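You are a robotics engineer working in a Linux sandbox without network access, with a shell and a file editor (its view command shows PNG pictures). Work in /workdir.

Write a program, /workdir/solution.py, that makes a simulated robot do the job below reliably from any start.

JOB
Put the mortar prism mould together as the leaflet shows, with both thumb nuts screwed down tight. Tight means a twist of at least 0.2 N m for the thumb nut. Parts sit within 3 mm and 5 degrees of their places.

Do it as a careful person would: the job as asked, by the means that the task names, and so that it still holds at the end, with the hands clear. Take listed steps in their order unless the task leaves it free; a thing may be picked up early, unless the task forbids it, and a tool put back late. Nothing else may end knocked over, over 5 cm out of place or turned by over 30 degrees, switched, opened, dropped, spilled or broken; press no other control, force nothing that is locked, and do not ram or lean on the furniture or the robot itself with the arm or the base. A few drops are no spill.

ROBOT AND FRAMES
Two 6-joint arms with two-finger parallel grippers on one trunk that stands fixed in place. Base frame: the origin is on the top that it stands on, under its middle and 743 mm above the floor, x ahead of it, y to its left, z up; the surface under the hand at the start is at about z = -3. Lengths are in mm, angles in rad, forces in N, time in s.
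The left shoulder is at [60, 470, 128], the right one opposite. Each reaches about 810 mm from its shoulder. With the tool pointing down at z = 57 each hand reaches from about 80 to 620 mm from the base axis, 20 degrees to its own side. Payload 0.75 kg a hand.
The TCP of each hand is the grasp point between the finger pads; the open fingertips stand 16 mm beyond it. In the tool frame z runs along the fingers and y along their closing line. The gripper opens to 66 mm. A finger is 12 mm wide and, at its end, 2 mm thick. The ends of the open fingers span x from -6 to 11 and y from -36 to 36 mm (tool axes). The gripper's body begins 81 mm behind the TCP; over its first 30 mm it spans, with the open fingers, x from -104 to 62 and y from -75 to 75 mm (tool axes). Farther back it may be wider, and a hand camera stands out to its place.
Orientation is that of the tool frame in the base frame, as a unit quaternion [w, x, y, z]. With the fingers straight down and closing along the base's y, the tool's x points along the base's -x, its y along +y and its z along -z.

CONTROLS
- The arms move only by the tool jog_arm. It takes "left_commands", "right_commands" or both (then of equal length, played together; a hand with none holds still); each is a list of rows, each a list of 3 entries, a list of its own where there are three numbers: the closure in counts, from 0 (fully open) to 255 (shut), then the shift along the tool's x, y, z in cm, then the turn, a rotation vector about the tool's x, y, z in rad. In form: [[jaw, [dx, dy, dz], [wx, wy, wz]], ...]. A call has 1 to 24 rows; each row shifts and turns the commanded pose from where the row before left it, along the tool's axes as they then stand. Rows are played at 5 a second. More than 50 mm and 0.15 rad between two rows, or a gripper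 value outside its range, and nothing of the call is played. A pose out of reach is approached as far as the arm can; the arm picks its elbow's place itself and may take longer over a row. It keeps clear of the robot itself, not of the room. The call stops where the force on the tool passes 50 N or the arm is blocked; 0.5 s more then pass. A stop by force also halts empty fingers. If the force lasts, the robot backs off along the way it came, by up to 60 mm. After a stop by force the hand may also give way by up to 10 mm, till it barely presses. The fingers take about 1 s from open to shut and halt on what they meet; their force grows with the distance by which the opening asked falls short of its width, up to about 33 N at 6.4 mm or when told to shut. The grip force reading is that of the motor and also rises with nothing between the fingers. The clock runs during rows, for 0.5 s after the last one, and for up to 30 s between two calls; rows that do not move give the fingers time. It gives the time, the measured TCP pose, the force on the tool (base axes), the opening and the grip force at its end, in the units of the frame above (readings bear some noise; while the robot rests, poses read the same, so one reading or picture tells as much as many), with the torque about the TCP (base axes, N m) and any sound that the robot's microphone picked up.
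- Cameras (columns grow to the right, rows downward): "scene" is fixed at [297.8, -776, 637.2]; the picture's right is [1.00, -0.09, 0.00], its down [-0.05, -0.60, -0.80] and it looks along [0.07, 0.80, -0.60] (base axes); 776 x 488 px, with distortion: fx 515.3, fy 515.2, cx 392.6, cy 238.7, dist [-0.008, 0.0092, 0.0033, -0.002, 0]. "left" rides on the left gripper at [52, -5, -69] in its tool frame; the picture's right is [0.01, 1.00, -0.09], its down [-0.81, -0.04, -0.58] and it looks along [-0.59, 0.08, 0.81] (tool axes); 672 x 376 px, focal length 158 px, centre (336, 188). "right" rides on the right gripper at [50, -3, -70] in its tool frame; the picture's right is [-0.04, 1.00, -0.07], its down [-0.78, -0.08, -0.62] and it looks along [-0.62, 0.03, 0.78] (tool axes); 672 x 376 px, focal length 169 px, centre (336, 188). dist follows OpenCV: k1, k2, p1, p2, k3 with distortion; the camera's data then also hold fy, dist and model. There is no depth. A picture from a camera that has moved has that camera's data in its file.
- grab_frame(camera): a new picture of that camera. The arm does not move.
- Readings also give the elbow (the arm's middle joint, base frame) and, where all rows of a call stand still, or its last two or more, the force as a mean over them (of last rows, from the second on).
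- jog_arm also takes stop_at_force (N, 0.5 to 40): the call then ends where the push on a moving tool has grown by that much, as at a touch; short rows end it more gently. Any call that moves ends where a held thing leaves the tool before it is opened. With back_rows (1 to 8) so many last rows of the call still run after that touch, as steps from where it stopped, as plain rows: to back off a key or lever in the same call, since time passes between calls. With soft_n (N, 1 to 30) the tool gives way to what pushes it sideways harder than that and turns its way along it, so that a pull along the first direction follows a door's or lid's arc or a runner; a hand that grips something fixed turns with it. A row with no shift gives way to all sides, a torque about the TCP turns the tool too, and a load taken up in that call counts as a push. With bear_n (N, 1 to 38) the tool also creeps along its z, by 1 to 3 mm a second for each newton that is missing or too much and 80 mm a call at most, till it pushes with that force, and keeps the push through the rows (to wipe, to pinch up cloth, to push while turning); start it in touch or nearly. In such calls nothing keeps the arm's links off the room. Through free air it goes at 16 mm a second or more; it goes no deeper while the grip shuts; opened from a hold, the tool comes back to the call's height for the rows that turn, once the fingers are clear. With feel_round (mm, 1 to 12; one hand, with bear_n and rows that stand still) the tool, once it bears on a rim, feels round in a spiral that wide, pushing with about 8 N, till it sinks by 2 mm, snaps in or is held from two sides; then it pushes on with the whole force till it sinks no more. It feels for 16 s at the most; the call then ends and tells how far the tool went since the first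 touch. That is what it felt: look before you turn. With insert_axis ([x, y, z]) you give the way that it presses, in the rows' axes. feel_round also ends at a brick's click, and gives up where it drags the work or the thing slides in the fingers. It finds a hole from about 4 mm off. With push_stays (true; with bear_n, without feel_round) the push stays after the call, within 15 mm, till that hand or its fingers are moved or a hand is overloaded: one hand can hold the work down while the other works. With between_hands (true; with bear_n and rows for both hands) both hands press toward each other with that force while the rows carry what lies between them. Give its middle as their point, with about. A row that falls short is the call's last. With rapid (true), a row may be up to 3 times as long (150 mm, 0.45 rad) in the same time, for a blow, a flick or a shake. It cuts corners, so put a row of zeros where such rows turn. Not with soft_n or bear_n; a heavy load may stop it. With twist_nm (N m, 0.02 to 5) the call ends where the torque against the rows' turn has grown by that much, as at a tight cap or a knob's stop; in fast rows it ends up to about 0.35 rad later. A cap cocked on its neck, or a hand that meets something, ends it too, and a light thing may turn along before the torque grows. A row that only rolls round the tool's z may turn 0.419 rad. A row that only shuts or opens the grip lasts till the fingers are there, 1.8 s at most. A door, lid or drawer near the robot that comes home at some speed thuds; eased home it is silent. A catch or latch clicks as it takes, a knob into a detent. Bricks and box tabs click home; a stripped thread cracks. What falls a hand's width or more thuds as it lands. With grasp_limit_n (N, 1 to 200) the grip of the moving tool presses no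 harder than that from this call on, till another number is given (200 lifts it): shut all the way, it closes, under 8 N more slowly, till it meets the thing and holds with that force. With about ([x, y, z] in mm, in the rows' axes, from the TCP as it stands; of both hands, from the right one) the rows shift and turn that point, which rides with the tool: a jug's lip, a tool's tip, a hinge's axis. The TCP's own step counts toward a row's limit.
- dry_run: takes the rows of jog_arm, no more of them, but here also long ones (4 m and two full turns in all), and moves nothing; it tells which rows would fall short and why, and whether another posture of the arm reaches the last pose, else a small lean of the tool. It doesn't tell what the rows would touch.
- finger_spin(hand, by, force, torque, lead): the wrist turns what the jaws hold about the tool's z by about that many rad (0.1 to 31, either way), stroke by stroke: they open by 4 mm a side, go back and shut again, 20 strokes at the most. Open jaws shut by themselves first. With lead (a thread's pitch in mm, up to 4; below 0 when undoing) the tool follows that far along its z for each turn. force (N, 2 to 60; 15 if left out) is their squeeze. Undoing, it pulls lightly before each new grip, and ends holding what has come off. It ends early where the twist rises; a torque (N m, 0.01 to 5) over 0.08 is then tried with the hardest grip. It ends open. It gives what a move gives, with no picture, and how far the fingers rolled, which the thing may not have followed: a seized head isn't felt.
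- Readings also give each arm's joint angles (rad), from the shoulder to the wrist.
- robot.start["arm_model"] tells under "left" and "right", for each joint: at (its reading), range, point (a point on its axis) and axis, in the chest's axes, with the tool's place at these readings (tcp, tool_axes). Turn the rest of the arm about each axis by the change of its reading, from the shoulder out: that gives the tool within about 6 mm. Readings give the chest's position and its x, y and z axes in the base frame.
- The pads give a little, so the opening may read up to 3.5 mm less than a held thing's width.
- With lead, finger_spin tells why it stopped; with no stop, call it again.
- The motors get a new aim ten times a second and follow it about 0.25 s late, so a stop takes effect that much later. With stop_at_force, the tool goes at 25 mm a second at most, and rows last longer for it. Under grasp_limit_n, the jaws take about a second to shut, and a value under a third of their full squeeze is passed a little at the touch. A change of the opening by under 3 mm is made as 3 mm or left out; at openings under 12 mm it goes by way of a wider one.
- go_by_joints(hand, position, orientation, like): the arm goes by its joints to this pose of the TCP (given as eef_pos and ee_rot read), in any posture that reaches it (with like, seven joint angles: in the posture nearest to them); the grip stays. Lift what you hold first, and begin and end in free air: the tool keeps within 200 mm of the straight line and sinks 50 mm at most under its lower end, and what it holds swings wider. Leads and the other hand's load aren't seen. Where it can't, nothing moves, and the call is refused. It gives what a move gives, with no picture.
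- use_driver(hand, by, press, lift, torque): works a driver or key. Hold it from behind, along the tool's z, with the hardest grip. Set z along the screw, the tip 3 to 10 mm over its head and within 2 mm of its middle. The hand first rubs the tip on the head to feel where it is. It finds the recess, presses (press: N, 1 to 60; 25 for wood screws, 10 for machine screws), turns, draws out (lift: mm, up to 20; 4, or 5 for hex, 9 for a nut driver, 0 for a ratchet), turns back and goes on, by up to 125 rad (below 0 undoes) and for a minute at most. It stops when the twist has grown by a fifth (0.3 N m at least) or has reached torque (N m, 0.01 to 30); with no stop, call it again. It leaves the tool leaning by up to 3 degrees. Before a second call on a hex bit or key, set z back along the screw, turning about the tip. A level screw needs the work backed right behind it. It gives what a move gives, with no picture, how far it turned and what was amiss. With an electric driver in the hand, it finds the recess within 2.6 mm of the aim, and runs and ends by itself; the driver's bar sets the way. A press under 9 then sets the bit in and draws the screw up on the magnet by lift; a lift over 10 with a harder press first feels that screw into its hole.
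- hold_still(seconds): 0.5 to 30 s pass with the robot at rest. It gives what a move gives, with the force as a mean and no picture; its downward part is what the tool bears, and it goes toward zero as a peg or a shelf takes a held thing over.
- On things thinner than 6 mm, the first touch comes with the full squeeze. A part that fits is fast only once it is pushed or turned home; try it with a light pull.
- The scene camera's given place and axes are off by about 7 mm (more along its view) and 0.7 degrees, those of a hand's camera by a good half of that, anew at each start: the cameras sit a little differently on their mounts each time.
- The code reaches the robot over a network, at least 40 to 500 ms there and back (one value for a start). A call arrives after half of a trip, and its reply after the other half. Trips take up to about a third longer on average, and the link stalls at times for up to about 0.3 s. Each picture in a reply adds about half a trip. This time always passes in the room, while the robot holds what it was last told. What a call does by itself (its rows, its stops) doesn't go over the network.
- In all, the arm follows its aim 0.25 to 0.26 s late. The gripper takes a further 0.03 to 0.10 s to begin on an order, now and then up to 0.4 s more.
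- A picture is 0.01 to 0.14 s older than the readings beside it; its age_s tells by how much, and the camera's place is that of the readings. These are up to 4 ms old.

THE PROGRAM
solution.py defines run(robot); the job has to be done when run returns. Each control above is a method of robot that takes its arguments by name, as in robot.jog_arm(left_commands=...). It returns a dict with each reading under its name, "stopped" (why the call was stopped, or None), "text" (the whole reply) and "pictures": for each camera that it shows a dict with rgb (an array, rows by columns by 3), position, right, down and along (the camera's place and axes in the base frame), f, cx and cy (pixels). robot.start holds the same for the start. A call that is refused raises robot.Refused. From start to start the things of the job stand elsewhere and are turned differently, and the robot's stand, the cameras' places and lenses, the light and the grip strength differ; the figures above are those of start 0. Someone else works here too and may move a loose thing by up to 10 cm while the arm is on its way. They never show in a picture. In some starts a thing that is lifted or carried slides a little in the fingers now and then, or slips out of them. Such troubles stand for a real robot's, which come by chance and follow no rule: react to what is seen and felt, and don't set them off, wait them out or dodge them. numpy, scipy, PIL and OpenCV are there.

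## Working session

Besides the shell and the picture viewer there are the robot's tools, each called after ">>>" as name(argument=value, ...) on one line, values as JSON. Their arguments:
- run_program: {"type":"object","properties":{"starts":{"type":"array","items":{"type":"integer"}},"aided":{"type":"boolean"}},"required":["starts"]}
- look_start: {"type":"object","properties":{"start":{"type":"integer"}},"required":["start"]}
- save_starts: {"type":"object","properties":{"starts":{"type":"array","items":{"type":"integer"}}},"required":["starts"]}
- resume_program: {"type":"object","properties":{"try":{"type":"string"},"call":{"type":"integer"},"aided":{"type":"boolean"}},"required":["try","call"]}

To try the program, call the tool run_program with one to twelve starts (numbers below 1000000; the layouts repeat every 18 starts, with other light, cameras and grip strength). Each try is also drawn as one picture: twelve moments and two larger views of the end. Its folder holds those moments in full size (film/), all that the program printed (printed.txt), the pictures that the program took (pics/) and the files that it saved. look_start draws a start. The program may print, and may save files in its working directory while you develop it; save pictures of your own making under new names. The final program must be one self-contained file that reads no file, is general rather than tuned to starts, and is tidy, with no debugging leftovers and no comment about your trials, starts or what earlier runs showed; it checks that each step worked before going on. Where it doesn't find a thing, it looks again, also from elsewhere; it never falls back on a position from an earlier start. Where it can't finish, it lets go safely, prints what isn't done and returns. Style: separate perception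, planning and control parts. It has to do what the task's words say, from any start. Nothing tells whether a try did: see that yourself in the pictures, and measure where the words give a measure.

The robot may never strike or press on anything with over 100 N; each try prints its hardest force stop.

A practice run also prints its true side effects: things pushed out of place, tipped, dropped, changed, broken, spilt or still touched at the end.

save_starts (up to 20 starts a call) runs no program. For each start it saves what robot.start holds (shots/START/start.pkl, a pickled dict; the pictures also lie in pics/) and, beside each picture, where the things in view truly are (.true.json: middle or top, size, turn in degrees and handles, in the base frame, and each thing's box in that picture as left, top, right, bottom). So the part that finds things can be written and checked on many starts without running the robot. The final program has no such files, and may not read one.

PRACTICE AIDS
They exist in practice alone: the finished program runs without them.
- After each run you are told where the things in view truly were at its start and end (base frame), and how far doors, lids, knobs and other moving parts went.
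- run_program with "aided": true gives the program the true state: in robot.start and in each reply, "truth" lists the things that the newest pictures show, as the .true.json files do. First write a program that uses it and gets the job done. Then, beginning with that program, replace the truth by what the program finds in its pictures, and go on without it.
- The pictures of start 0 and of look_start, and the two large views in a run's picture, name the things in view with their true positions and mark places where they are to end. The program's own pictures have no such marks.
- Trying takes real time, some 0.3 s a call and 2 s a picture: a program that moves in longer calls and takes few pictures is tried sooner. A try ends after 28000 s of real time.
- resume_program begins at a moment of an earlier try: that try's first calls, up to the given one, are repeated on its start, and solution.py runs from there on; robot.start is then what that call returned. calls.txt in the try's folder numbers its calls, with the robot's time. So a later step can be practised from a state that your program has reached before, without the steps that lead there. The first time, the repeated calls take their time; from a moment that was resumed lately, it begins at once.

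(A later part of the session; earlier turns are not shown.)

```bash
    target = np.array(target, float); out = unit((target - model.shoulder) * (1, 1, 0))
    for back in range(0, 400, 10):
        eye = target + height * UP - back * out
        R = turn(*(np.cross(out, UP) * math.atan2(back, height) * .7)) @ down(heading(out) + yaw)
        T = shift(*eye) @ R @ shift(*-model.mount()[:3, 3])
        if model.leeway(model.joints_for(T)) > .15: return T
class Aided:
    def __init__(s, robot, sides):
        s.robot = robot; s.arms = {k: Arm(robot, k) for k in ('left', 'right')}; s.bench = Bench(); s.scale = Unknown(.06, 1); s.parts = []
        T = robot.start['truth']; s.s0 = [t for t in T if t['name'] == 'mould base'][0]['size'][0] / 280; s.scale.value[0] = s.s0
        for t in T:
            P = shift(*t['centre'][:2]) @ turn(z=t['yaw'] * DEG)
            if t['name'] == 'mould base': s.base = Part('base', s.scale, s.bench, P @ shift(z=12 * s.s0), FLAT); s.parts.append(s.base); s.z0 = t['foot_top_z'][0]
            if t['name'] == 'end plate': s.parts.append(Part('end plate', s.scale, s.bench, P @ shift(8.6 * s.s0), FLAT))
            if t['name'] == 'mould divider': s.parts.append(Part('divider', s.scale, s.bench, P @ shift(z=9 * s.s0), pose_spread(20, 1, .3 * DEG, .1)))
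        for k, a in s.arms.items(): s.park(a)
        s.sight = []; s.un = [s.scale, s.bench.height] + [p.error for p in s.parts]
        for k in sides:
            a = s.arms[k]; m = a.model; pics = []
            spots = [(s.base, h, y) for h, y in ((300, 0), (260, -1.6), (180, -.8), (180, .8), (260, 1.6))]
            mine = [p for p in s.parts if p.name == ('divider' if k == 'left' else 'end plate')]
            spots += [(mine[0], 200, 1.2), (mine[0], 180, -.4), (mine[-1], 200, -1.5), (mine[-1], 180, 0.2)]
            for p, h, y in spots:
                a.swing(m.joints_for(view_pose(m, p.pose()[:3, 3], h, y))); pics.append(a.picture())
            s.sight.append(fit_mount(m, pics, a.opening())); say(k, 'mount', fmt(m.mount_error.value), agreement([s.sight[-1][0]], s.sight[-1][1]))
            views = []
            for pic in pics:
                m.forget_drift(); v = View(m, pic, a.opening()); v.drift.spread *= .4; views.append(v)
                if len(views) == 1:
                    gs = []
                    for r in (-6, -3, 0, 3, 6):
                        m.joint_error.value[:] = 0; m.joint_error.value[5] = r * DEG
                        d = best_shift(v, s.parts, s.parts, 24) / v.focal * .8
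                        w = inverse(v.frames()[0])[:3, :3] @ (d[1], -d[0], 0)
                        g = m.joint_error.value.copy(); g[3:] += np.linalg.solve(m.chain(v.joints)[1][3:].T, w); gs.append(g)
                    best_of([m.joint_error], gs, lambda: fit([(v, p) for p in s.parts], [m.joint_error], s.parts, (8, 6, 4, 3, 2)), lambda: sum(agreement([v], p, s.parts) for p in s.parts))
                fit([(v, p) for v in views for p in s.parts], [m.joint_error], s.parts, (6, 4, 3))
            s.sight += [(v, p) for v in views for p in s.parts]; s.un += m.unknowns() + [v.drift for v in views]; m.forget_drift()
            C = fit(s.sight, s.un, s.parts)
            say(k, 'scale', s.scale.value[0], s.s0, C[0, 0] ** .5, 'z', s.bench.height.value, s.z0, 'joint', m.joint_error.value / DEG, 'sag', m.sag.value * 1e3, fmt(m.stand_error.value), fmt(m.mount_error.value))
            for v in views: say('   drift', fmt(v.drift.value), np.array([agreement([v], p, s.parts) for p in s.parts]))
            s.park(a)
    def park(s, a): a.swing(a.model.solve(shift(300, 430 * (1 if a.side == 'left' else -1), 230) @ down()))
    def truth(s, name):
        r = s.robot.grab_frame(camera='scene')
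        return [(t['centre'], t['yaw'], t['tilt']) for t in r['truth'] if t['name'] == name]
E
cat > exp1.py <<'E'
def run(robot):
    robot = Spy(robot)
    try: main(robot)
    finally: robot.dump()
def main(robot):
    W = Aided(robot, ['right']); a = W.arms['right']; m = a.model; s = W.scale.value[0]
    for n, plate in enumerate(p for p in W.parts if p.name == 'end plate'):
        seat_l = turn(z=n * math.pi) @ shift(STUD_X * s); seat = W.base.pose() @ seat_l
        opts = []
        for flip in (-1, 1):
            for tilt in (10, 0, 20, -10, 30, -20):
                G = shift(-25.6 * s, 0, 34 * s) @ down(flip * math.pi / 2) @ turn(y=tilt * DEG) @ shift(-3)
                if min(m.leeway(m.joints_for(shift(z=z) @ P @ G)) for P in (plate.pose(), seat) for z in (0, 80)) > .1: opts.append((abs(tilt - 10), flip, tilt, G))
        if not opts: continue
        _, flip, tilt, G = min(opts, key=lambda o: o[:2]); say('grasp', flip, tilt)
        m.forget_drift(); a.set_opening(50)
        for i in range(2):
            a.swing(m.joints_for(shift(z=80) @ plate.pose() @ G)); a.slide(shift(z=40) @ plate.pose() @ G); v = a.look()
            t = min((t for t in robot.last['truth'] if t['name'] == 'end plate'), key=lambda t: norm(t['centre'] - plate.pose()[:3, 3]))
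            P = shift(*t['centre'][:2]) @ turn(z=t['yaw'] * DEG) @ shift(8.6 * s)
            if norm(difference(P, plate.local())[:2]) < 5: break
            say('moved', fmt(difference(P, plate.local()))); plate.place(W.bench, P, FLAT)
        before = plate.pose(); fit([(v, plate)], [plate.error, m.drift, v.wobble], W.parts); say('pre', fmt(difference(plate.pose(), before)), fmt(m.drift.value), agreement([v], plate, W.parts))
        a.slide(plate.pose() @ G); c = robot.n; say(a.settle(plate.pose() @ G, .7, 1.5), robot.n - c)
        v = a.look(); draw(v, W.parts, f'p{n}_0'); say(W.truth('end plate'))
        a.set_opening(0); say('closed', a.opening(), a.reading['right_finger_force'], fmt(difference(plate.pose() @ G, a.tool())))
        plate.place(m, inverse(G), [.5, 3, 3, 4 * DEG, 1 * DEG, 1 * DEG]); a.load = plate
        goal = shift(z=80) @ a.tool(); a.slide(goal); say('lift', fmt(difference(goal, a.tool())), a.reading['right_ft_force'], a.opening())
        v = a.look(); fit([(v, plate)], [plate.error], W.parts, (8, 6, 4, 3, 2, 1.5)); say('inhand', fmt(plate.error.value), agreement([v], plate, W.parts)); draw(v, W.parts, f'p{n}_1')
        m.forget_drift(); a.swing(m.joints_for(shift(z=70) @ seat @ G), 30); views = []
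        for i, z in enumerate((70, 45, 26, 23, 23)):
            goal = shift(z=z) @ seat @ inverse(plate.pose())
            if i < 3: a.slide(goal)
            c = robot.n; ok = a.settle(goal, point=plate.pose()[:3, 3]) if i > 1 else None; c = robot.n - c
            v = a.look(); views.append(v); fit([(v, plate)], [plate.error], W.parts); fit([(v, W.base) for v in views], [m.drift] + [v.wobble for v in views], W.parts)
            say(z, ok, c, 'inhand', fmt(plate.error.value), 'drift', fmt(m.drift.value), fmt(v.wobble.value), '%.2f' % agreement([v], W.base, W.parts), 'rel', fmt(six(inverse(seat) @ v.tool() @ plate.pose()))); draw(v, W.parts, f'p{n}_{2+i}')
        say('leads', a.leads * 1e3)
        for z in (19, 15, 11, 7, 3, -1, -4):
            a.slide(shift(z=z) @ seat @ inverse(plate.pose()), 2, False); say(z, fmt(six(inverse(seat) @ a.tool() @ plate.pose())), a.reading['right_ft_force'])
        a.set_opening(25); say(fmt(six(inverse(seat) @ a.tool() @ plate.pose()))); a.load = None; plate.place(W.base, seat_l, pose_spread(2, 2, .03, .03))
        a.slide(shift(z=50) @ a.tool()); a.set_opening(66); m.forget_drift(); v = a.look(); fit([(v, plate), (v, W.base)], [plate.error, m.drift], W.parts); say('seated', fmt(plate.error.value), fmt(m.drift.value), W.truth('end plate')); draw(v, W.parts, f'p{n}_9')
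        a.slide(shift(z=40) @ a.tool())
E
chmod +x build.sh; ./build.sh devhooks.py aided.py exp1.py; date
```

```text
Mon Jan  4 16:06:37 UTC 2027
```

>>> run_program(starts=[9,13], aided=true)

```text
start 9: the program ran to its end; ended at 229 s after 132 calls; force stops 0; side effects: none; picture: runs/008_start9/film.png
truly, at the start (base frame, mm): mould base middle [314.0, -98.0, 11.0], turned 85.0 degrees; end plate middle [261.0, -304.0, 16.0], turned 97.0 degrees; end plate middle [268.0, -402.0, 16.0], turned -86.0 degrees; mould divider middle [224.0, 273.0, 25.0], turned 2.0 degrees; mould divider middle [232.0, 225.0, 25.0], turned 2.0 degrees; mould divider middle [228.0, 174.0, 25.0], turned 2.0 degrees; mould divider middle [230.0, 125.0, 25.0], turned 2.0 degrees; thumb nut middle [401.0, 84.0, 8.0], turned 8.0 degrees; thumb nut middle [180.0, 304.0, 12.0], turned 65.0 degrees; leaflet middle [630.0, 33.0, 124.0], turned -87.0 degrees
truly, at the end (base frame, mm): mould base middle [314.0, -98.0, 11.0], turned 85.0 degrees; end plate middle [322.0, -22.0, 33.0], turned -39.0 degrees; end plate middle [309.0, -179.0, 33.0], turned -66.0 degrees; mould divider middle [224.0, 273.0, 25.0], turned 2.0 degrees; mould divider middle [232.0, 225.0, 25.0], turned 2.0 degrees; mould divider middle [228.0, 174.0, 25.0], turned 2.0 degrees; mould divider middle [230.0, 125.0, 25.0], turned 2.0 degrees; thumb nut middle [401.0, 84.0, 8.0], turned 8.0 degrees; thumb nut middle [180.0, 304.0, 12.0], turned 65.0 degrees; leaflet middle [630.0, 33.0, 124.0], turned -87.0 degrees

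start 13: the program ran to its end; ended at 234 s after 138 calls; force stops 0; side effects: none; picture: runs/008_start13/film.png
truly, at the start (base frame, mm): mould base middle [356.0, -118.0, 15.0], turned 90.0 degrees; end plate middle [246.0, -352.0, 19.0], turned -73.0 degrees; end plate middle [372.0, -435.0, 19.0], turned 105.0 degrees; mould divider middle [212.0, 229.0, 28.0], turned 3.0 degrees; mould divider middle [214.0, 181.0, 28.0], turned 3.0 degrees; mould divider middle [217.0, 134.0, 28.0], turned 3.0 degrees; mould divider middle [220.0, 86.0, 28.0], turned 3.0 degrees; thumb nut middle [371.0, 84.0, 21.0], turned 98.0 degrees; thumb nut middle [366.0, 176.0, 21.0], turned 125.0 degrees; leaflet middle [587.0, -106.0, 141.0], turned -87.0 degrees
truly, at the end (base frame, mm): mould base middle [356.0, -118.0, 15.0], turned 90.0 degrees; end plate middle [357.0, -12.0, 34.0], turned 90.0 degrees; end plate middle [357.0, -225.0, 34.0], turned -90.0 degrees; mould divider middle [212.0, 229.0, 28.0], turned 3.0 degrees; mould divider middle [214.0, 181.0, 28.0], turned 3.0 degrees; mould divider middle [217.0, 134.0, 28.0], turned 3.0 degrees; mould divider middle [220.0, 86.0, 28.0], turned 3.0 degrees; thumb nut middle [371.0, 84.0, 21.0], turned 98.0 degrees; thumb nut middle [366.0, 176.0, 21.0], turned 125.0 degrees; leaflet middle [587.0, -106.0, 141.0], turned -87.0 degrees
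```

```bash
cd /workdir; cat runs/008*/out.txt
```

```text
right mount [-2.0 -1.4 -2.5 | -0.07 -0.11 0.22] 0.9001998701056496
right scale 1.0329268196739183 1.0392857142857144 0.001773328788427962 z [1.61] -2.0 joint [ 0.18 -0.16 -0.02  0.53 -1.28 -4.58] sag [1.29 1.27 0.79] [-0.1 -0.0 -0.3 | -0.15 -0.01 -0.00] [-2.3 -1.6 -2.4 | -0.16 0.07 0.24]
   drift [-0.2 0.1 -0.3 | -0.00 0.06 0.05] [0.64 0.   0.   0.83 0.86 0.88 0.81]
   drift [-0.5 -0.2 0.0 | -0.04 -0.03 -0.11] [0.59 0.73 0.45 0.   0.   0.   0.  ]
   drift [-0.9 -0.0 0.3 | -0.05 -0.05 0.02] [0.74 0.   0.72 0.   0.   0.   0.  ]
   drift [-0.2 -0.0 0.4 | -0.07 -0.13 -0.03] [0.61 0.   0.   0.85 0.86 0.82 0.78]
   drift [-0.7 0.5 -0.2 | -0.06 0.12 0.03] [0.7  0.52 0.   0.78 0.81 0.83 0.82]
   drift [-0.2 0.6 -0.1 | -0.09 -0.05 0.06] [0.74 0.9  0.   0.7  0.84 0.83 0.88]
   drift [-0.5 -0.4 -0.0 | -0.04 0.04 -0.04] [0.76 0.87 0.72 0.   0.   0.   0.  ]
   drift [0.3 -0.2 -0.1 | 0.01 0.01 0.02] [0.   0.   0.31 0.   0.   0.   0.  ]
   drift [-0.1 0.1 -0.0 | 0.17 -0.01 -0.02] [0.61 0.57 0.81 0.   0.   0.   0.  ]
grasp -1 10
pre [1.4 1.7 0.1 | 0.06 -0.04 0.04] [0.0 0.0 -0.2 | 0.43 0.24 0.08] 0.8895640607279632
True 5
[([246.0, -352.0, 19.0], -73.0, 0), ([372.0, -435.0, 19.0], 105.0, 0)]
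closed 11.2 33.3 [-0.6 -0.5 -0.3 | -0.29 0.31 0.00]
lift [1.9 1.5 3.6 | 0.36 -0.57 0.12] [0.0, -0.1, -11.4] 11.2
inhand [0.5 -0.9 -0.3 | -0.70 -1.31 0.01] 0.7629255085760963
70 None 0 inhand [0.4 -0.8 -0.3 | -0.53 -1.00 0.04] drift [0.5 -0.6 0.0 | -0.22 -0.17 -0.19] [0.0 -0.0 0.0 | -0.02 -0.01 -0.02] 0.77 rel [-1.0 0.4 70.4 | 0.18 0.06 0.23]
45 None 0 inhand [0.4 -0.8 -0.3 | -0.52 -1.01 0.05] drift [-0.1 -0.5 0.1 | -0.21 -0.13 -0.13] [-0.3 0.1 0.0 | -0.01 -0.05 0.04] 0.70 rel [-3.7 -2.9 40.5 | -0.21 1.35 -0.49]
26 True 10 inhand [0.4 -0.8 -0.3 | -0.54 -0.98 0.02] drift [-0.4 -0.4 0.3 | -0.18 -0.09 -0.09] [-0.2 -0.1 0.1 | -0.00 -0.02 0.01] 0.66 rel [0.1 0.3 25.2 | 0.08 0.22 -0.02]
23 True 1 inhand [0.4 -0.8 -0.3 | -0.54 -0.98 0.02] drift [-0.5 -0.5 0.3 | -0.19 -0.07 -0.06] [-0.1 -0.0 -0.0 | 0.01 -0.01 0.02] 0.65 rel [0.0 -0.6 23.6 | -0.10 0.22 -0.11]
23 False 14 inhand [0.3 -0.8 -0.3 | -0.52 -0.85 -0.00] drift [-0.5 -0.5 0.3 | -0.20 -0.07 -0.05] [-0.1 0.1 -0.0 | -0.01 -0.02 0.00] 0.62 rel [1.0 -0.5 23.9 | 0.01 0.02 -0.03]
leads [[ -5.18 -49.64   2.53   3.72 -12.14  -8.06]
 [  7.08 -21.17  18.83   4.34  -3.94   2.22]]
19 [1.1 -0.7 18.9 | -0.29 -0.16 -0.01] [15.7, 20.1, -5.9]
15 [1.0 -0.5 18.9 | 0.03 -0.42 0.08] [0.6, 2.4, -0.6]
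11 [1.0 -0.3 15.3 | 0.16 -0.31 0.19] [0.5, 0.4, -0.5]
7 [1.1 -0.3 12.5 | 0.03 -0.41 0.07] [0.0, 0.1, -1.2]
3 [0.9 -0.4 7.5 | 0.16 -0.16 -0.27] [5.6, 7.0, 3.2]
-1 [0.7 -0.2 7.4 | -0.09 -0.52 0.05] [7.0, 8.7, 8.3]
-4 [0.6 -0.2 7.3 | -0.21 -0.64 0.15] [6.4, 7.4, 9.1]
[1.7 -1.0 6.6 | -0.45 -0.86 0.13]
seated [0.3 -0.5 0.7 | -0.09 -0.45 -0.10] [-0.9 -0.1 0.5 | -0.09 -0.08 0.05] [([357.0, -12.0, 34.0], 90.0, 0), ([372.0, -435.0, 19.0], 105.0, 0)]
grasp -1 10
pre [0.1 0.1 0.0 | -0.00 -0.01 0.04] [-0.0 -0.0 0.3 | 0.27 0.04 0.04] 0.8518053835389197
True 3
[([357.0, -12.0, 34.0], 90.0, 0), ([372.0, -435.0, 19.0], 105.0, 0)]
closed 11.2 33.2 [0.7 -0.2 -1.5 | 0.31 0.21 -0.27]
lift [13.8 0.7 13.7 | 0.08 -2.89 -0.54] [0.7, -0.5, -12.9] 11.2
inhand [0.2 -0.8 -1.7 | -0.55 -0.50 -0.02] 0.7967220523974279
70 None 0 inhand [0.1 -0.7 -1.6 | -0.40 -0.36 0.01] drift [0.0 0.8 -0.3 | -0.21 0.03 -0.17] [0.0 0.0 -0.0 | -0.02 0.00 -0.01] 0.45 rel [4.2 -0.0 68.6 | 0.42 -0.62 0.34]
45 None 0 inhand [0.2 -0.6 -1.4 | -0.31 -0.35 -0.03] drift [0.2 0.6 0.1 | -0.20 0.01 -0.21] [0.1 -0.1 0.0 | 0.04 0.01 -0.02] 0.48 rel [0.2 1.0 45.1 | 0.31 0.06 -1.03]
26 True 1 inhand [0.2 -0.5 -1.4 | -0.31 -0.40 -0.05] drift [0.1 0.3 0.2 | -0.31 0.08 -0.22] [-0.1 -0.0 0.1 | -0.01 -0.01 -0.04] 0.43 rel [-0.6 -0.2 26.1 | 0.04 0.20 -0.02]
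23 True 9 inhand [0.2 -0.6 -1.4 | -0.32 -0.39 -0.05] drift [-0.2 0.3 0.2 | -0.34 0.16 -0.20] [-0.1 0.0 -0.0 | -0.02 -0.02 -0.01] 0.43 rel [-0.3 -0.5 23.5 | -0.08 0.05 0.14]
23 True 6 inhand [0.1 -0.5 -1.4 | -0.29 -0.36 -0.04] drift [-0.3 0.2 0.1 | -0.32 0.17 -0.20] [-0.0 -0.0 -0.0 | 0.01 -0.01 0.01] 0.46 rel [-0.6 -0.6 23.3 | 0.01 0.26 0.07]
leads [[ -9.48 -26.1  -15.55  -9.91   0.09  -8.69]
 [  6.9   -3.24   1.21  -4.71   4.75  -6.14]]
19 [-0.8 0.0 20.3 | 0.16 0.25 0.44] [-0.5, -2.1, -4.1]
15 [0.2 0.7 15.6 | 0.14 -0.23 0.63] [0.3, -2.3, -4.8]
11 [-0.7 0.6 13.1 | 0.15 -0.11 0.64] [2.0, 0.6, -2.4]
7 [-1.2 0.7 9.0 | 0.16 -0.01 0.75] [1.4, 1.9, -2.1]
3 [-0.7 0.8 5.4 | 0.28 0.22 0.65] [2.1, 1.1, -1.5]
-1 [-0.7 0.8 2.0 | 0.28 0.11 0.64] [-1.7, -2.4, 1.0]
-4 [-1.0 1.7 1.7 | 0.63 0.21 0.64] [-0.8, -0.1, 6.5]
[-1.9 2.2 1.5 | 0.75 0.44 0.55]
seated [-0.0 0.3 0.5 | -0.19 -0.29 0.04] [-1.0 1.6 0.9 | 0.19 0.24 0.24] [([357.0, -12.0, 34.0], 90.0, 0), ([357.0, -225.0, 34.0], -90.0, 0)]
right mount [-0.2 3.4 -3.0 | 0.09 -0.33 0.29] 0.9085655495768687
right scale 1.0700483019156273 1.075 0.002025155770672773 z [-4.34] -6.0 joint [-1.16  0.23 -0.31  3.45  1.27  1.51] sag [-1.34  4.31  0.55] [0.1 -0.1 0.1 | 0.12 0.07 -0.00] [-0.3 3.1 -2.8 | -0.11 -0.23 0.30]
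   drift [-0.3 0.2 0.1 | -0.05 -0.00 0.03] [0.73 0.   0.   0.79 0.82 0.85 0.86]
   drift [-0.8 0.1 -0.2 | -0.03 -0.04 -0.01] [0.78 0.89 0.66 0.   0.   0.   0.  ]
   drift [-0.9 -0.5 -0.3 | -0.03 0.01 0.06] [0.75 0.77 0.02 0.   0.35 0.43 0.42]
   drift [-0.3 0.2 -0.2 | -0.12 0.07 0.03] [0.77 0.   0.   0.89 0.88 0.88 0.87]
   drift [-0.7 0.5 0.1 | -0.11 -0.04 -0.01] [0.85 0.84 0.08 0.61 0.71 0.8  0.83]
   drift [-0.3 0.9 -0.1 | 0.02 -0.01 -0.00] [0.85 0.85 0.   0.86 0.86 0.88 0.89]
   drift [-0.2 -0.1 -0.1 | 0.08 -0.05 -0.05] [0.86 0.9  0.51 0.   0.   0.   0.1 ]
   drift [-0.7 -0.4 0.6 | 0.02 0.06 -0.01] [0.   0.   0.68 0.   0.   0.   0.  ]
   drift [-0.6 0.7 0.0 | 0.07 -0.04 -0.04] [0.85 0.83 0.63 0.   0.   0.   0.  ]
grasp -1 10
pre [0.1 0.5 0.1 | -0.07 -0.04 -0.18] [-0.0 -0.0 -0.1 | 0.35 0.02 0.06] 0.8565857961481399
True 7
[([261.0, -304.0, 16.0], 97.0, 0), ([268.0, -402.0, 16.0], -86.0, 0)]
closed 11.8 33.0 [0.9 -0.1 0.0 | -0.12 -0.19 0.26]
lift [2.1 1.9 3.6 | 0.76 -0.71 0.33] [0.7, -2.3, -13.0] 11.8
inhand [0.1 -1.1 -0.7 | -0.51 -0.26 0.34] 0.8859896295411246
70 None 0 inhand [0.1 -1.1 -0.6 | -0.47 -0.28 0.34] drift [-0.4 0.1 0.9 | -0.03 -0.07 0.03] [-0.0 0.0 0.0 | -0.00 -0.01 0.00] 0.79 rel [-4.1 1.0 60.9 | 0.42 1.71 -0.13]
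45 None 0 inhand [0.0 -1.1 -0.6 | -0.41 -0.24 0.30] drift [-0.4 0.0 0.6 | -0.07 -0.15 -0.09] [-0.1 0.0 0.0 | 0.01 -0.02 -0.00] 0.79 rel [0.2 -1.0 37.1 | 0.37 0.43 -0.99]
26 True 1 inhand [0.1 -1.1 -0.6 | -0.41 -0.37 0.27] drift [-0.4 -0.0 0.5 | -0.08 -0.18 -0.10] [-0.1 -0.0 -0.0 | 0.00 -0.02 -0.00] 0.80 rel [-0.6 -0.7 26.0 | -0.44 -0.37 0.25]
23 True 2 inhand [0.1 -1.1 -0.6 | -0.41 -0.41 0.23] drift [-0.4 0.0 0.6 | -0.07 -0.18 -0.10] [0.0 0.1 -0.0 | -0.00 0.01 0.01] 0.76 rel [-0.3 0.1 23.8 | -0.15 -0.27 -0.08]
23 True 0 inhand [0.1 -1.1 -0.6 | -0.41 -0.40 0.22] drift [-0.4 0.1 0.6 | -0.06 -0.18 -0.10] [0.0 0.0 0.0 | -0.00 0.01 0.01] 0.76 rel [-0.3 0.1 23.7 | -0.15 -0.25 -0.08]
leads [[ -3.26 -39.16  -0.83   6.82  -3.43  -6.94]
 [  6.65  -7.89  -2.44  10.05  -9.52   7.61]]
19 [1.4 -0.5 21.2 | -0.18 -0.50 -0.09] [-1.4, -1.3, -4.7]
15 [2.3 -0.7 20.1 | -0.29 -0.69 0.46] [3.7, 5.8, 2.4]
11 [4.2 -1.5 20.1 | -0.15 -1.32 -0.08] [0.8, 1.5, 4.5]
7 [5.7 -2.2 20.2 | -0.23 -1.97 -0.52] [5.8, 8.7, 10.5]
3 [7.4 -2.4 20.1 | -0.32 -2.50 -0.01] [-0.9, -1.6, 7.0]
-1 [8.4 -2.6 20.7 | -0.42 -2.80 -0.40] [-1.2, -3.0, 9.3]
-4 [8.7 -2.6 20.7 | -0.65 -2.90 -0.54] [1.1, 0.1, 10.9]
[1.6 -2.4 6.0 | -0.52 -0.84 -0.41]
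seated [-0.0 -0.0 -3.5 | 0.04 0.85 -1.48] [-0.7 -0.3 0.0 | -0.20 -0.05 0.05] [([322.0, -22.0, 33.0], 82.0, 90), ([268.0, -402.0, 16.0], -86.0, 0)]
grasp -1 10
pre [0.2 0.9 -0.1 | 0.03 -0.01 -0.11] [0.0 0.0 0.1 | 0.45 0.31 0.08] 0.8934970172263854
True 6
[([322.0, -22.0, 33.0], 82.0, 90), ([268.0, -402.0, 16.0], -86.0, 0)]
closed 11.8 33.1 [-0.2 -0.4 -1.1 | -0.12 0.16 -0.56]
lift [6.3 2.0 5.9 | 0.48 -1.28 0.33] [0.7, 0.0, -14.3] 11.8
inhand [0.4 -0.5 -1.3 | -0.56 -1.09 -0.24] 0.8079861296859144
70 None 0 inhand [0.3 -0.2 -1.1 | -0.32 -0.81 -0.26] drift [-0.3 0.7 -0.2 | -0.19 -0.01 0.01] [-0.0 0.0 -0.0 | -0.02 -0.00 0.00] 0.72 rel [6.4 -2.8 63.5 | -0.22 -1.72 0.08]
45 None 0 inhand [0.4 -0.3 -1.1 | -0.37 -1.03 -0.26] drift [-0.3 0.7 0.2 | -0.25 0.05 0.05] [0.1 0.0 -0.0 | -0.01 0.03 0.02] 0.64 rel [0.6 -0.3 43.9 | -0.10 -0.21 -0.72]
26 False 14 inhand [0.4 -0.2 -1.2 | -0.38 -0.97 -0.22] drift [-0.2 0.8 0.1 | -0.21 -0.00 0.03] [-0.0 -0.0 -0.0 | 0.01 -0.01 -0.02] 0.44 rel [-0.8 1.5 27.7 | -0.06 0.52 -0.20]
23 False 14 inhand [0.3 -0.2 -1.2 | -0.42 -0.98 -0.23] drift [-0.7 0.6 -0.3 | -0.35 0.24 0.12] [0.0 0.1 -0.0 | -0.02 0.00 0.00] 0.52 rel [0.3 -0.4 22.8 | 0.35 -0.39 -0.06]
23 True 1 inhand [0.3 -0.2 -1.2 | -0.41 -1.00 -0.25] drift [-1.1 -0.0 -0.5 | -0.55 0.40 0.22] [0.0 -0.1 0.0 | 0.00 0.02 0.04] 0.56 rel [-0.4 -0.5 22.9 | 0.27 -0.34 -0.24]
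leads [[ -6.13 -18.29 -20.38 -10.4   -8.83  -3.12]
 [  9.08   3.48  -7.54  -1.45   2.88   1.59]]
19 [-3.7 2.4 21.4 | 0.40 0.69 -0.05] [1.3, 6.6, 5.0]
15 [-5.5 4.0 20.9 | 0.87 1.15 0.18] [0.7, 6.2, 8.4]
11 [-7.5 5.2 20.0 | 1.07 1.86 -0.02] [-0.6, 1.6, 10.6]
7 [-8.8 5.8 19.7 | 1.28 2.34 -0.34] [-0.9, 1.1, 11.6]
3 [-11.7 7.4 17.2 | 1.63 3.10 0.36] [-0.3, 3.0, 15.8]
-1 [-12.2 8.0 15.8 | 2.29 2.22 1.30] [1.1, 2.7, 16.0]
-4 [-15.1 8.9 14.4 | 2.35 3.42 0.68] [0.3, 2.2, 16.9]
[-10.1 4.0 2.6 | 1.18 1.97 0.29]
seated [0.3 0.0 -2.2 | 0.43 -0.46 0.12] [-0.4 0.6 -0.8 | -0.04 0.01 -0.06] [([322.0, -22.0, 33.0], -39.0, 90), ([309.0, -179.0, 33.0], -66.0, 90)]
```

```bash
cd /workdir && ls -la dev dev/src runs && cat dev/build.sh && cat dev/src/00_head.py dev/src/10_shapes.py
```

```text
dev:
total 152
drwxr-xr-x 3 agent agent  4096 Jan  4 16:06 .
drwxr-xr-x 9 agent agent  4096 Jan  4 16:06 ..
-rw-r--r-- 1 agent agent  3961 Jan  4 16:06 aided.py
-rwxr-xr-x 1 agent agent   137 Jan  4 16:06 build.sh
-rw-r--r-- 1 agent agent   288 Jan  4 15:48 data.py
-rw-r--r-- 1 agent agent  1716 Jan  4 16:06 devhooks.py
-rw-r--r-- 1 agent agent  1982 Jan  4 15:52 dims.py
-rw-r--r-- 1 agent agent  2271 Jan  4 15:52 err.py
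-rw-r--r-- 1 agent agent  3789 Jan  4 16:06 exp1.py
-rw-r--r-- 1 agent agent  3843 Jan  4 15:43 explib.py
-rw-r--r-- 1 agent agent  1170 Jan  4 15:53 fing.py
-rw-r--r-- 1 agent agent  2339 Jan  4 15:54 fing2.py
-rw-r--r-- 1 agent agent  2105 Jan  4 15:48 fit0.py
-rw-r--r-- 1 agent agent 24068 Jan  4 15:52 fit_005_start18.pkl
-rw-r--r-- 1 agent agent 26585 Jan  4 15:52 fit_005_start7.pkl
-rw-r--r-- 1 agent agent 24050 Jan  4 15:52 fit_005_start9.pkl
-rw-r--r-- 1 agent agent  1257 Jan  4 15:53 gam.py
-rw-r--r-- 1 agent agent   735 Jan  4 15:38 montage.py
-rw-r--r-- 1 agent agent   991 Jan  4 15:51 rect.py
drwxr-xr-x 2 agent agent  4096 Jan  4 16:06 src
-rw-r--r-- 1 agent agent  7794 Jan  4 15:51 vis0.py

dev/src:
total 52
drwxr-xr-x 2 agent agent  4096 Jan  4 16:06 .
drwxr-xr-x 3 agent agent  4096 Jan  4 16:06 ..
-rw-r--r-- 1 agent agent  2149 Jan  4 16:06 00_head.py
-rw-r--r-- 1 agent agent  8296 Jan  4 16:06 10_shapes.py
-rw-r--r-- 1 agent agent  6395 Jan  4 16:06 20_model.py
-rw-r--r-- 1 agent agent 10794 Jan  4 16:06 30_view.py
-rw-r--r-- 1 agent agent  5733 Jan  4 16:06 60_control.py

runs:
total 56
drwxr-xr-x 14 agent agent 4096 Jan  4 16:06 .
drwxr-xr-x  9 agent agent 4096 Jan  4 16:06 ..
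drwxr-xr-x  3 agent agent 4096 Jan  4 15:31 002_start1
drwxr-xr-x  4 agent agent 4096 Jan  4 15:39 003_start0
drwxr-xr-x  4 agent agent 4096 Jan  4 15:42 004_start0
drwxr-xr-x  4 agent agent 4096 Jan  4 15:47 005_start18
drwxr-xr-x  4 agent agent 4096 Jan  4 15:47 005_start7
drwxr-xr-x  4 agent agent 4096 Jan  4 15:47 005_start9
drwxr-xr-x  4 agent agent 4096 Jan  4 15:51 006_start18
drwxr-xr-x  4 agent agent 4096 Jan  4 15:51 006_start3
drwxr-xr-x  4 agent agent 4096 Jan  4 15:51 006_start7
drwxr-xr-x  4 agent agent 4096 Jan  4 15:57 007_start3
drwxr-xr-x  4 agent agent 4096 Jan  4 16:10 008_start13
drwxr-xr-x  4 agent agent 4096 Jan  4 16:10 008_start9
#!/bin/bash
# usage: build.sh [extra files...]
cd /workdir/dev; cat src/*.py "$@" > ../solution.py; python3 -m py_compile ../solution.py
"""Assemble the mortar prism mould: two end plates, two thumb nuts, four dividers.

The file has five parts: geometry and models, perception, planning, control, and the job.
Lengths are in mm and angles in rad; poses are 4 x 4 matrices in the robot's base frame.
"""
import itertools
import math

import cv2
import numpy as np
from scipy.spatial.transform import Rotation

DEG = math.pi / 180
UP = np.array([0.0, 0.0, 1.0])


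class Trouble(Exception):
    """A step did not work as it should."""


# ======================================================================================
# Geometry and models
# ======================================================================================

def pose(rotation=np.eye(3), position=(0, 0, 0)):
    matrix = np.eye(4)
    matrix[:3, :3] = rotation
    matrix[:3, 3] = position
    return matrix


def shift(x=0.0, y=0.0, z=0.0):
    return pose(position=(x, y, z))


def turn(x=0.0, y=0.0, z=0.0):
    """The pose of a rotation vector."""
    return pose(cv2.Rodrigues(np.array([x, y, z], float))[0])


def twist(six):
    """The pose of a shift and a rotation vector."""
    return pose(cv2.Rodrigues(np.array(six[3:], float))[0], six[:3])


def inverse(matrix):
    return np.linalg.inv(matrix)


def carry(matrix, points):
    return np.asarray(points, float) @ matrix[:3, :3].T + matrix[:3, 3]


def rotation_vector(matrix):
    return Rotation.from_matrix(matrix[:3, :3]).as_rotvec()


def difference(goal, now):
    """Shift and rotation vector, in base axes, that lead from one pose to another."""
    return np.r_[goal[:3, 3] - now[:3, 3], rotation_vector(goal[:3, :3] @ now[:3, :3].T)]


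def between(start, end, share):
    step = difference(end, start) * share
    return pose(turn(*step[3:])[:3, :3] @ start[:3, :3], start[:3, 3] + step[:3])


def norm(vector):
    return float(np.linalg.norm(vector))


def unit(vector):
    return np.asarray(vector, float) / max(norm(vector), 1e-9)


def heading(vector):
    return math.atan2(vector[1], vector[0])


def lean(matrix):
    """Angle between a pose's z axis and the vertical."""
    return math.acos(np.clip(matrix[2, 2], -1, 1))


class Shape:
    """A body made of boxes and upright cylinders, with sample points on its sharp edges."""

    def __init__(self):
        self.boxes = []                      # (low corner, high corner)
        self.cylinders = []                  # (x, y, radius, bottom, top)
        self.flanks = []                     # (radius, heights) on the outline of a round body
        self.samples = np.zeros((0, 7))      # point, direction of the edge, trust

    def line(self, start, end, count, trust=1.0):
        start, end = np.array(start, float), np.array(end, float)
        share = np.arange(1, count + 1)[:, None] / (count + 1)
        rest = np.tile(np.r_[unit(end - start), trust], (count, 1))
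        self.samples = np.vstack([self.samples, np.c_[start + share * (end - start), rest]])

    def rectangle(self, x, y, z, counts, trust=1.0):
        for side in (-1, 1):
            self.line((-x, side * y, z), (x, side * y, z), counts[0], trust)
            self.line((side * x, -y, z), (side * x, y, z), counts[1], trust)

    def circle(self, x, y, z, radius, count, trust=1.0):
        angle = (np.arange(count) + 0.5) * 2 * math.pi / count
        cos, sin, one = np.cos(angle), np.sin(angle), np.ones(count)
        ring = np.c_[x + radius * cos, y + radius * sin, z * one, -sin, cos, 0 * one, trust * one]
        self.samples = np.vstack([self.samples, ring])

    def edges(self, eye):
        """The edge samples, with those of the outline that round bodies show to this eye."""
        rows = [self.samples]
        for radius, heights in self.flanks:
            spread = math.acos(min(1.0, radius / max(norm(eye[:2]), 1e-6)))
            for angle in (heading(eye) - spread, heading(eye) + spread):
                x, y = radius * math.cos(angle), radius * math.sin(angle)
                rows.append([(x, y, z, 0, 0, 1, 1) for z in heights])
        return np.vstack(rows)

    def hides(self, points, eye, margin):
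        """Which points the body, grown by the margin, hides from the eye."""
        ray = eye - points
        ray[np.abs(ray) < 1e-9] = 1e-9
        hidden = np.zeros(len(points), bool)
        for low, high in self.boxes:
            a, b = (np.subtract(low, margin) - points) / ray, (np.add(high, margin) - points) / ray
            hidden |= np.minimum(a, b).max(1).clip(0) < np.maximum(a, b).min(1).clip(None, 1)
        for x, y, radius, bottom, top in self.cylinders:
            offset = points[:, :2] - (x, y)
            square = (ray[:, :2] ** 2).sum(1)
            middle = -(offset * ray[:, :2]).sum(1) / square
            half = np.sqrt((middle ** 2 - ((offset ** 2).sum(1) - (radius + margin) ** 2) / square).clip(0))
            a, b = (bottom - margin - points[:, 2]) / ray[:, 2], (top + margin - points[:, 2]) / ray[:, 2]
            hidden |= (np.maximum(middle - half, np.minimum(a, b)).clip(0)
                       < np.minimum(middle + half, np.maximum(a, b)).clip(None, 1))
        return hidden

    def distance(self, points):
        """Distance of each point from the body, below zero inside it."""
        excesses = [np.maximum(low - points, points - high) for low, high in self.boxes]
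        for x, y, radius, bottom, top in self.cylinders:
            excesses.append(np.c_[np.hypot(points[:, 0] - x, points[:, 1] - y) - radius,
                                  np.maximum(bottom - points[:, 2], points[:, 2] - top)])
        return np.min([np.linalg.norm(e.clip(0), axis=1) + e.max(1).clip(None, 0) for e in excesses], 0)


# The kit's proportions, for walls 40 high. Its true scale is measured.
WALL_HEIGHT = 40.0
BASE_X, BASE_Y, BASE_THICKNESS = 140.0, 95.0, 12.0
STUD_X, STUD_TOP, PIN_Y = 111.9, 18.3, 24.1
WALL_INNER, GROOVE_FLOOR, WALL_OUTER, WALL_Y = -31.05, -27.65, -20.1, 86.0
FOOT_END, FOOT_Y, FOOT_TOP = 13.8, 33.0, 5.0
GROOVES = (-75.3, -25.1, 25.1, 75.3)
DIVIDER_X, DIVIDER_Y = 82.5, 4.8
NUT_TOP, HEAD_BOTTOM, FLANGE_TOP = 51.5, 37.5, 4.0
HEAD_RADIUS, SHAFT_RADIUS, FLANGE_RADIUS = 13.5, 7.0, 10.0


def base_shape():
    """Origin: the middle of the top face; x runs from stud to stud."""
    shape = Shape()
    shape.boxes.append(((-BASE_X, -BASE_Y, -BASE_THICKNESS), (BASE_X, BASE_Y, 0)))
    shape.rectangle(BASE_X, BASE_Y, 0, (60, 40))
    shape.rectangle(BASE_X, BASE_Y, -BASE_THICKNESS, (30, 20), 0.1)
    for x in (-STUD_X, STUD_X):
        shape.cylinders.append((x, 0, 3, 0, STUD_TOP))
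        shape.circle(x, 0, STUD_TOP, 3, 12)
        for y in (-PIN_Y, PIN_Y):
            shape.circle(x, y, 8, 1.5, 6)
    return shape


def plate_shape():
    """Origin: the lower end of the stud hole; x points from the wall to the foot."""
    shape = Shape()
    shape.boxes += [((GROOVE_FLOOR, -WALL_Y, 0), (WALL_OUTER, WALL_Y, WALL_HEIGHT)),
                    ((GROOVE_FLOOR, -FOOT_Y, 0), (FOOT_END, FOOT_Y, FOOT_TOP))]
    marks = [-WALL_Y] + [y + side * 6.7 for y in GROOVES for side in (-1, 1)] + [WALL_Y]
    for start, end in zip(marks[::2], marks[1::2]):
        shape.boxes.append(((WALL_INNER, start, 0), (WALL_OUTER, end, WALL_HEIGHT)))
        shape.line((WALL_INNER, start, WALL_HEIGHT), (WALL_INNER, end, WALL_HEIGHT), int(end - start) // 3)
        shape.line((WALL_INNER, start, 0), (WALL_INNER, end, 0), int(end - start) // 8, 0.1)
    for y in GROOVES:
        shape.line((GROOVE_FLOOR, y - 6.7, WALL_HEIGHT), (GROOVE_FLOOR, y + 6.7, WALL_HEIGHT), 3)
        for side in (-1, 1):
            shape.line((WALL_INNER, y + side * 6.7, WALL_HEIGHT), (GROOVE_FLOOR, y + side * 6.7, WALL_HEIGHT), 2)
            shape.line((WALL_INNER, y + side * 5.4, 0), (WALL_INNER, y + side * 5.4, 35), 4, 0.5)
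    for side in (-1, 1):
        shape.line((WALL_INNER, side * WALL_Y, WALL_HEIGHT), (WALL_OUTER, side * WALL_Y, WALL_HEIGHT), 4)
        for x in (WALL_INNER, WALL_OUTER):
            shape.line((x, side * WALL_Y, 0), (x, side * WALL_Y, WALL_HEIGHT), 6, 0.5)
        shape.line((WALL_OUTER, side * FOOT_Y, 0), (WALL_OUTER, side * WALL_Y, 0), 6, 0.1)
        shape.line((WALL_OUTER, side * FOOT_Y, FOOT_TOP), (FOOT_END, side * FOOT_Y, FOOT_TOP), 10)
        shape.circle(0, side * PIN_Y, FOOT_TOP, 3.4, 12)
    shape.circle(0, 0, FOOT_TOP, 4.5, 14)
    shape.line((WALL_OUTER, -WALL_Y, WALL_HEIGHT), (WALL_OUTER, WALL_Y, WALL_HEIGHT), 44)
    shape.line((WALL_OUTER, -FOOT_Y, FOOT_TOP), (WALL_OUTER, FOOT_Y, FOOT_TOP), 10, 0.5)
    shape.line((FOOT_END, -FOOT_Y, FOOT_TOP), (FOOT_END, FOOT_Y, FOOT_TOP), 18)
    return shape


def divider_shape():
    """Origin: the middle of the lower edge; x runs along it."""
    shape = Shape()
    shape.boxes.append(((-DIVIDER_X, -DIVIDER_Y, 0), (DIVIDER_X, DIVIDER_Y, WALL_HEIGHT)))
    shape.rectangle(DIVIDER_X, DIVIDER_Y, WALL_HEIGHT, (40, 7))
    shape.rectangle(DIVIDER_X, DIVIDER_Y, 0, (10, 2), 0.1)
    for x, y in itertools.product((-DIVIDER_X, DIVIDER_X), (-DIVIDER_Y, DIVIDER_Y)):
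        shape.line((x, y, 0), (x, y, WALL_HEIGHT), 8, 0.5)
    return shape


def nut_shape():
    """Origin: the mouth of the bore; z points to the knurled head."""
    shape = Shape()
    for radius, bottom, top, count in ((FLANGE_RADIUS, 0, FLANGE_TOP, 2),
                                       (SHAFT_RADIUS, FLANGE_TOP, HEAD_BOTTOM, 14),
                                       (HEAD_RADIUS, HEAD_BOTTOM, NUT_TOP, 6)):
        shape.cylinders.append((0, 0, radius, bottom, top))
        shape.flanks.append((radius, np.linspace(bottom, top, count + 2)[1:-1]))
        if radius > SHAFT_RADIUS:
            shape.circle(0, 0, bottom, radius, int(2.4 * radius))
            shape.circle(0, 0, top, radius, int(2.4 * radius))
    return shape


def finger_corners(opening, side):
    """A finger's outline as its camera sees it: knee, tip (three corners) and heel, in the tool frame."""
    corners = np.array([(19.67, 23.34, -35), (9.7, 1.67, 14.5), (9.7, 0, 14.5), (0.1, -0.1, 14.25), (-24.06, 6.63, -52)])
    return (corners + (0, opening / 2, 0)) * (1, side, 1)


def fingers_shape(opening):
    shape = Shape()
    for side in (-1, 1):
        knee, outer, front, back, heel = finger_corners(opening, side)
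        shape.line(knee, outer, 25)
        shape.line(front, back, 6)
        shape.line(back, heel, 25)
    return shape


SHAPES = {"base": base_shape(), "end plate": plate_shape(), "divider": divider_shape(), "thumb nut": nut_shape()}
```

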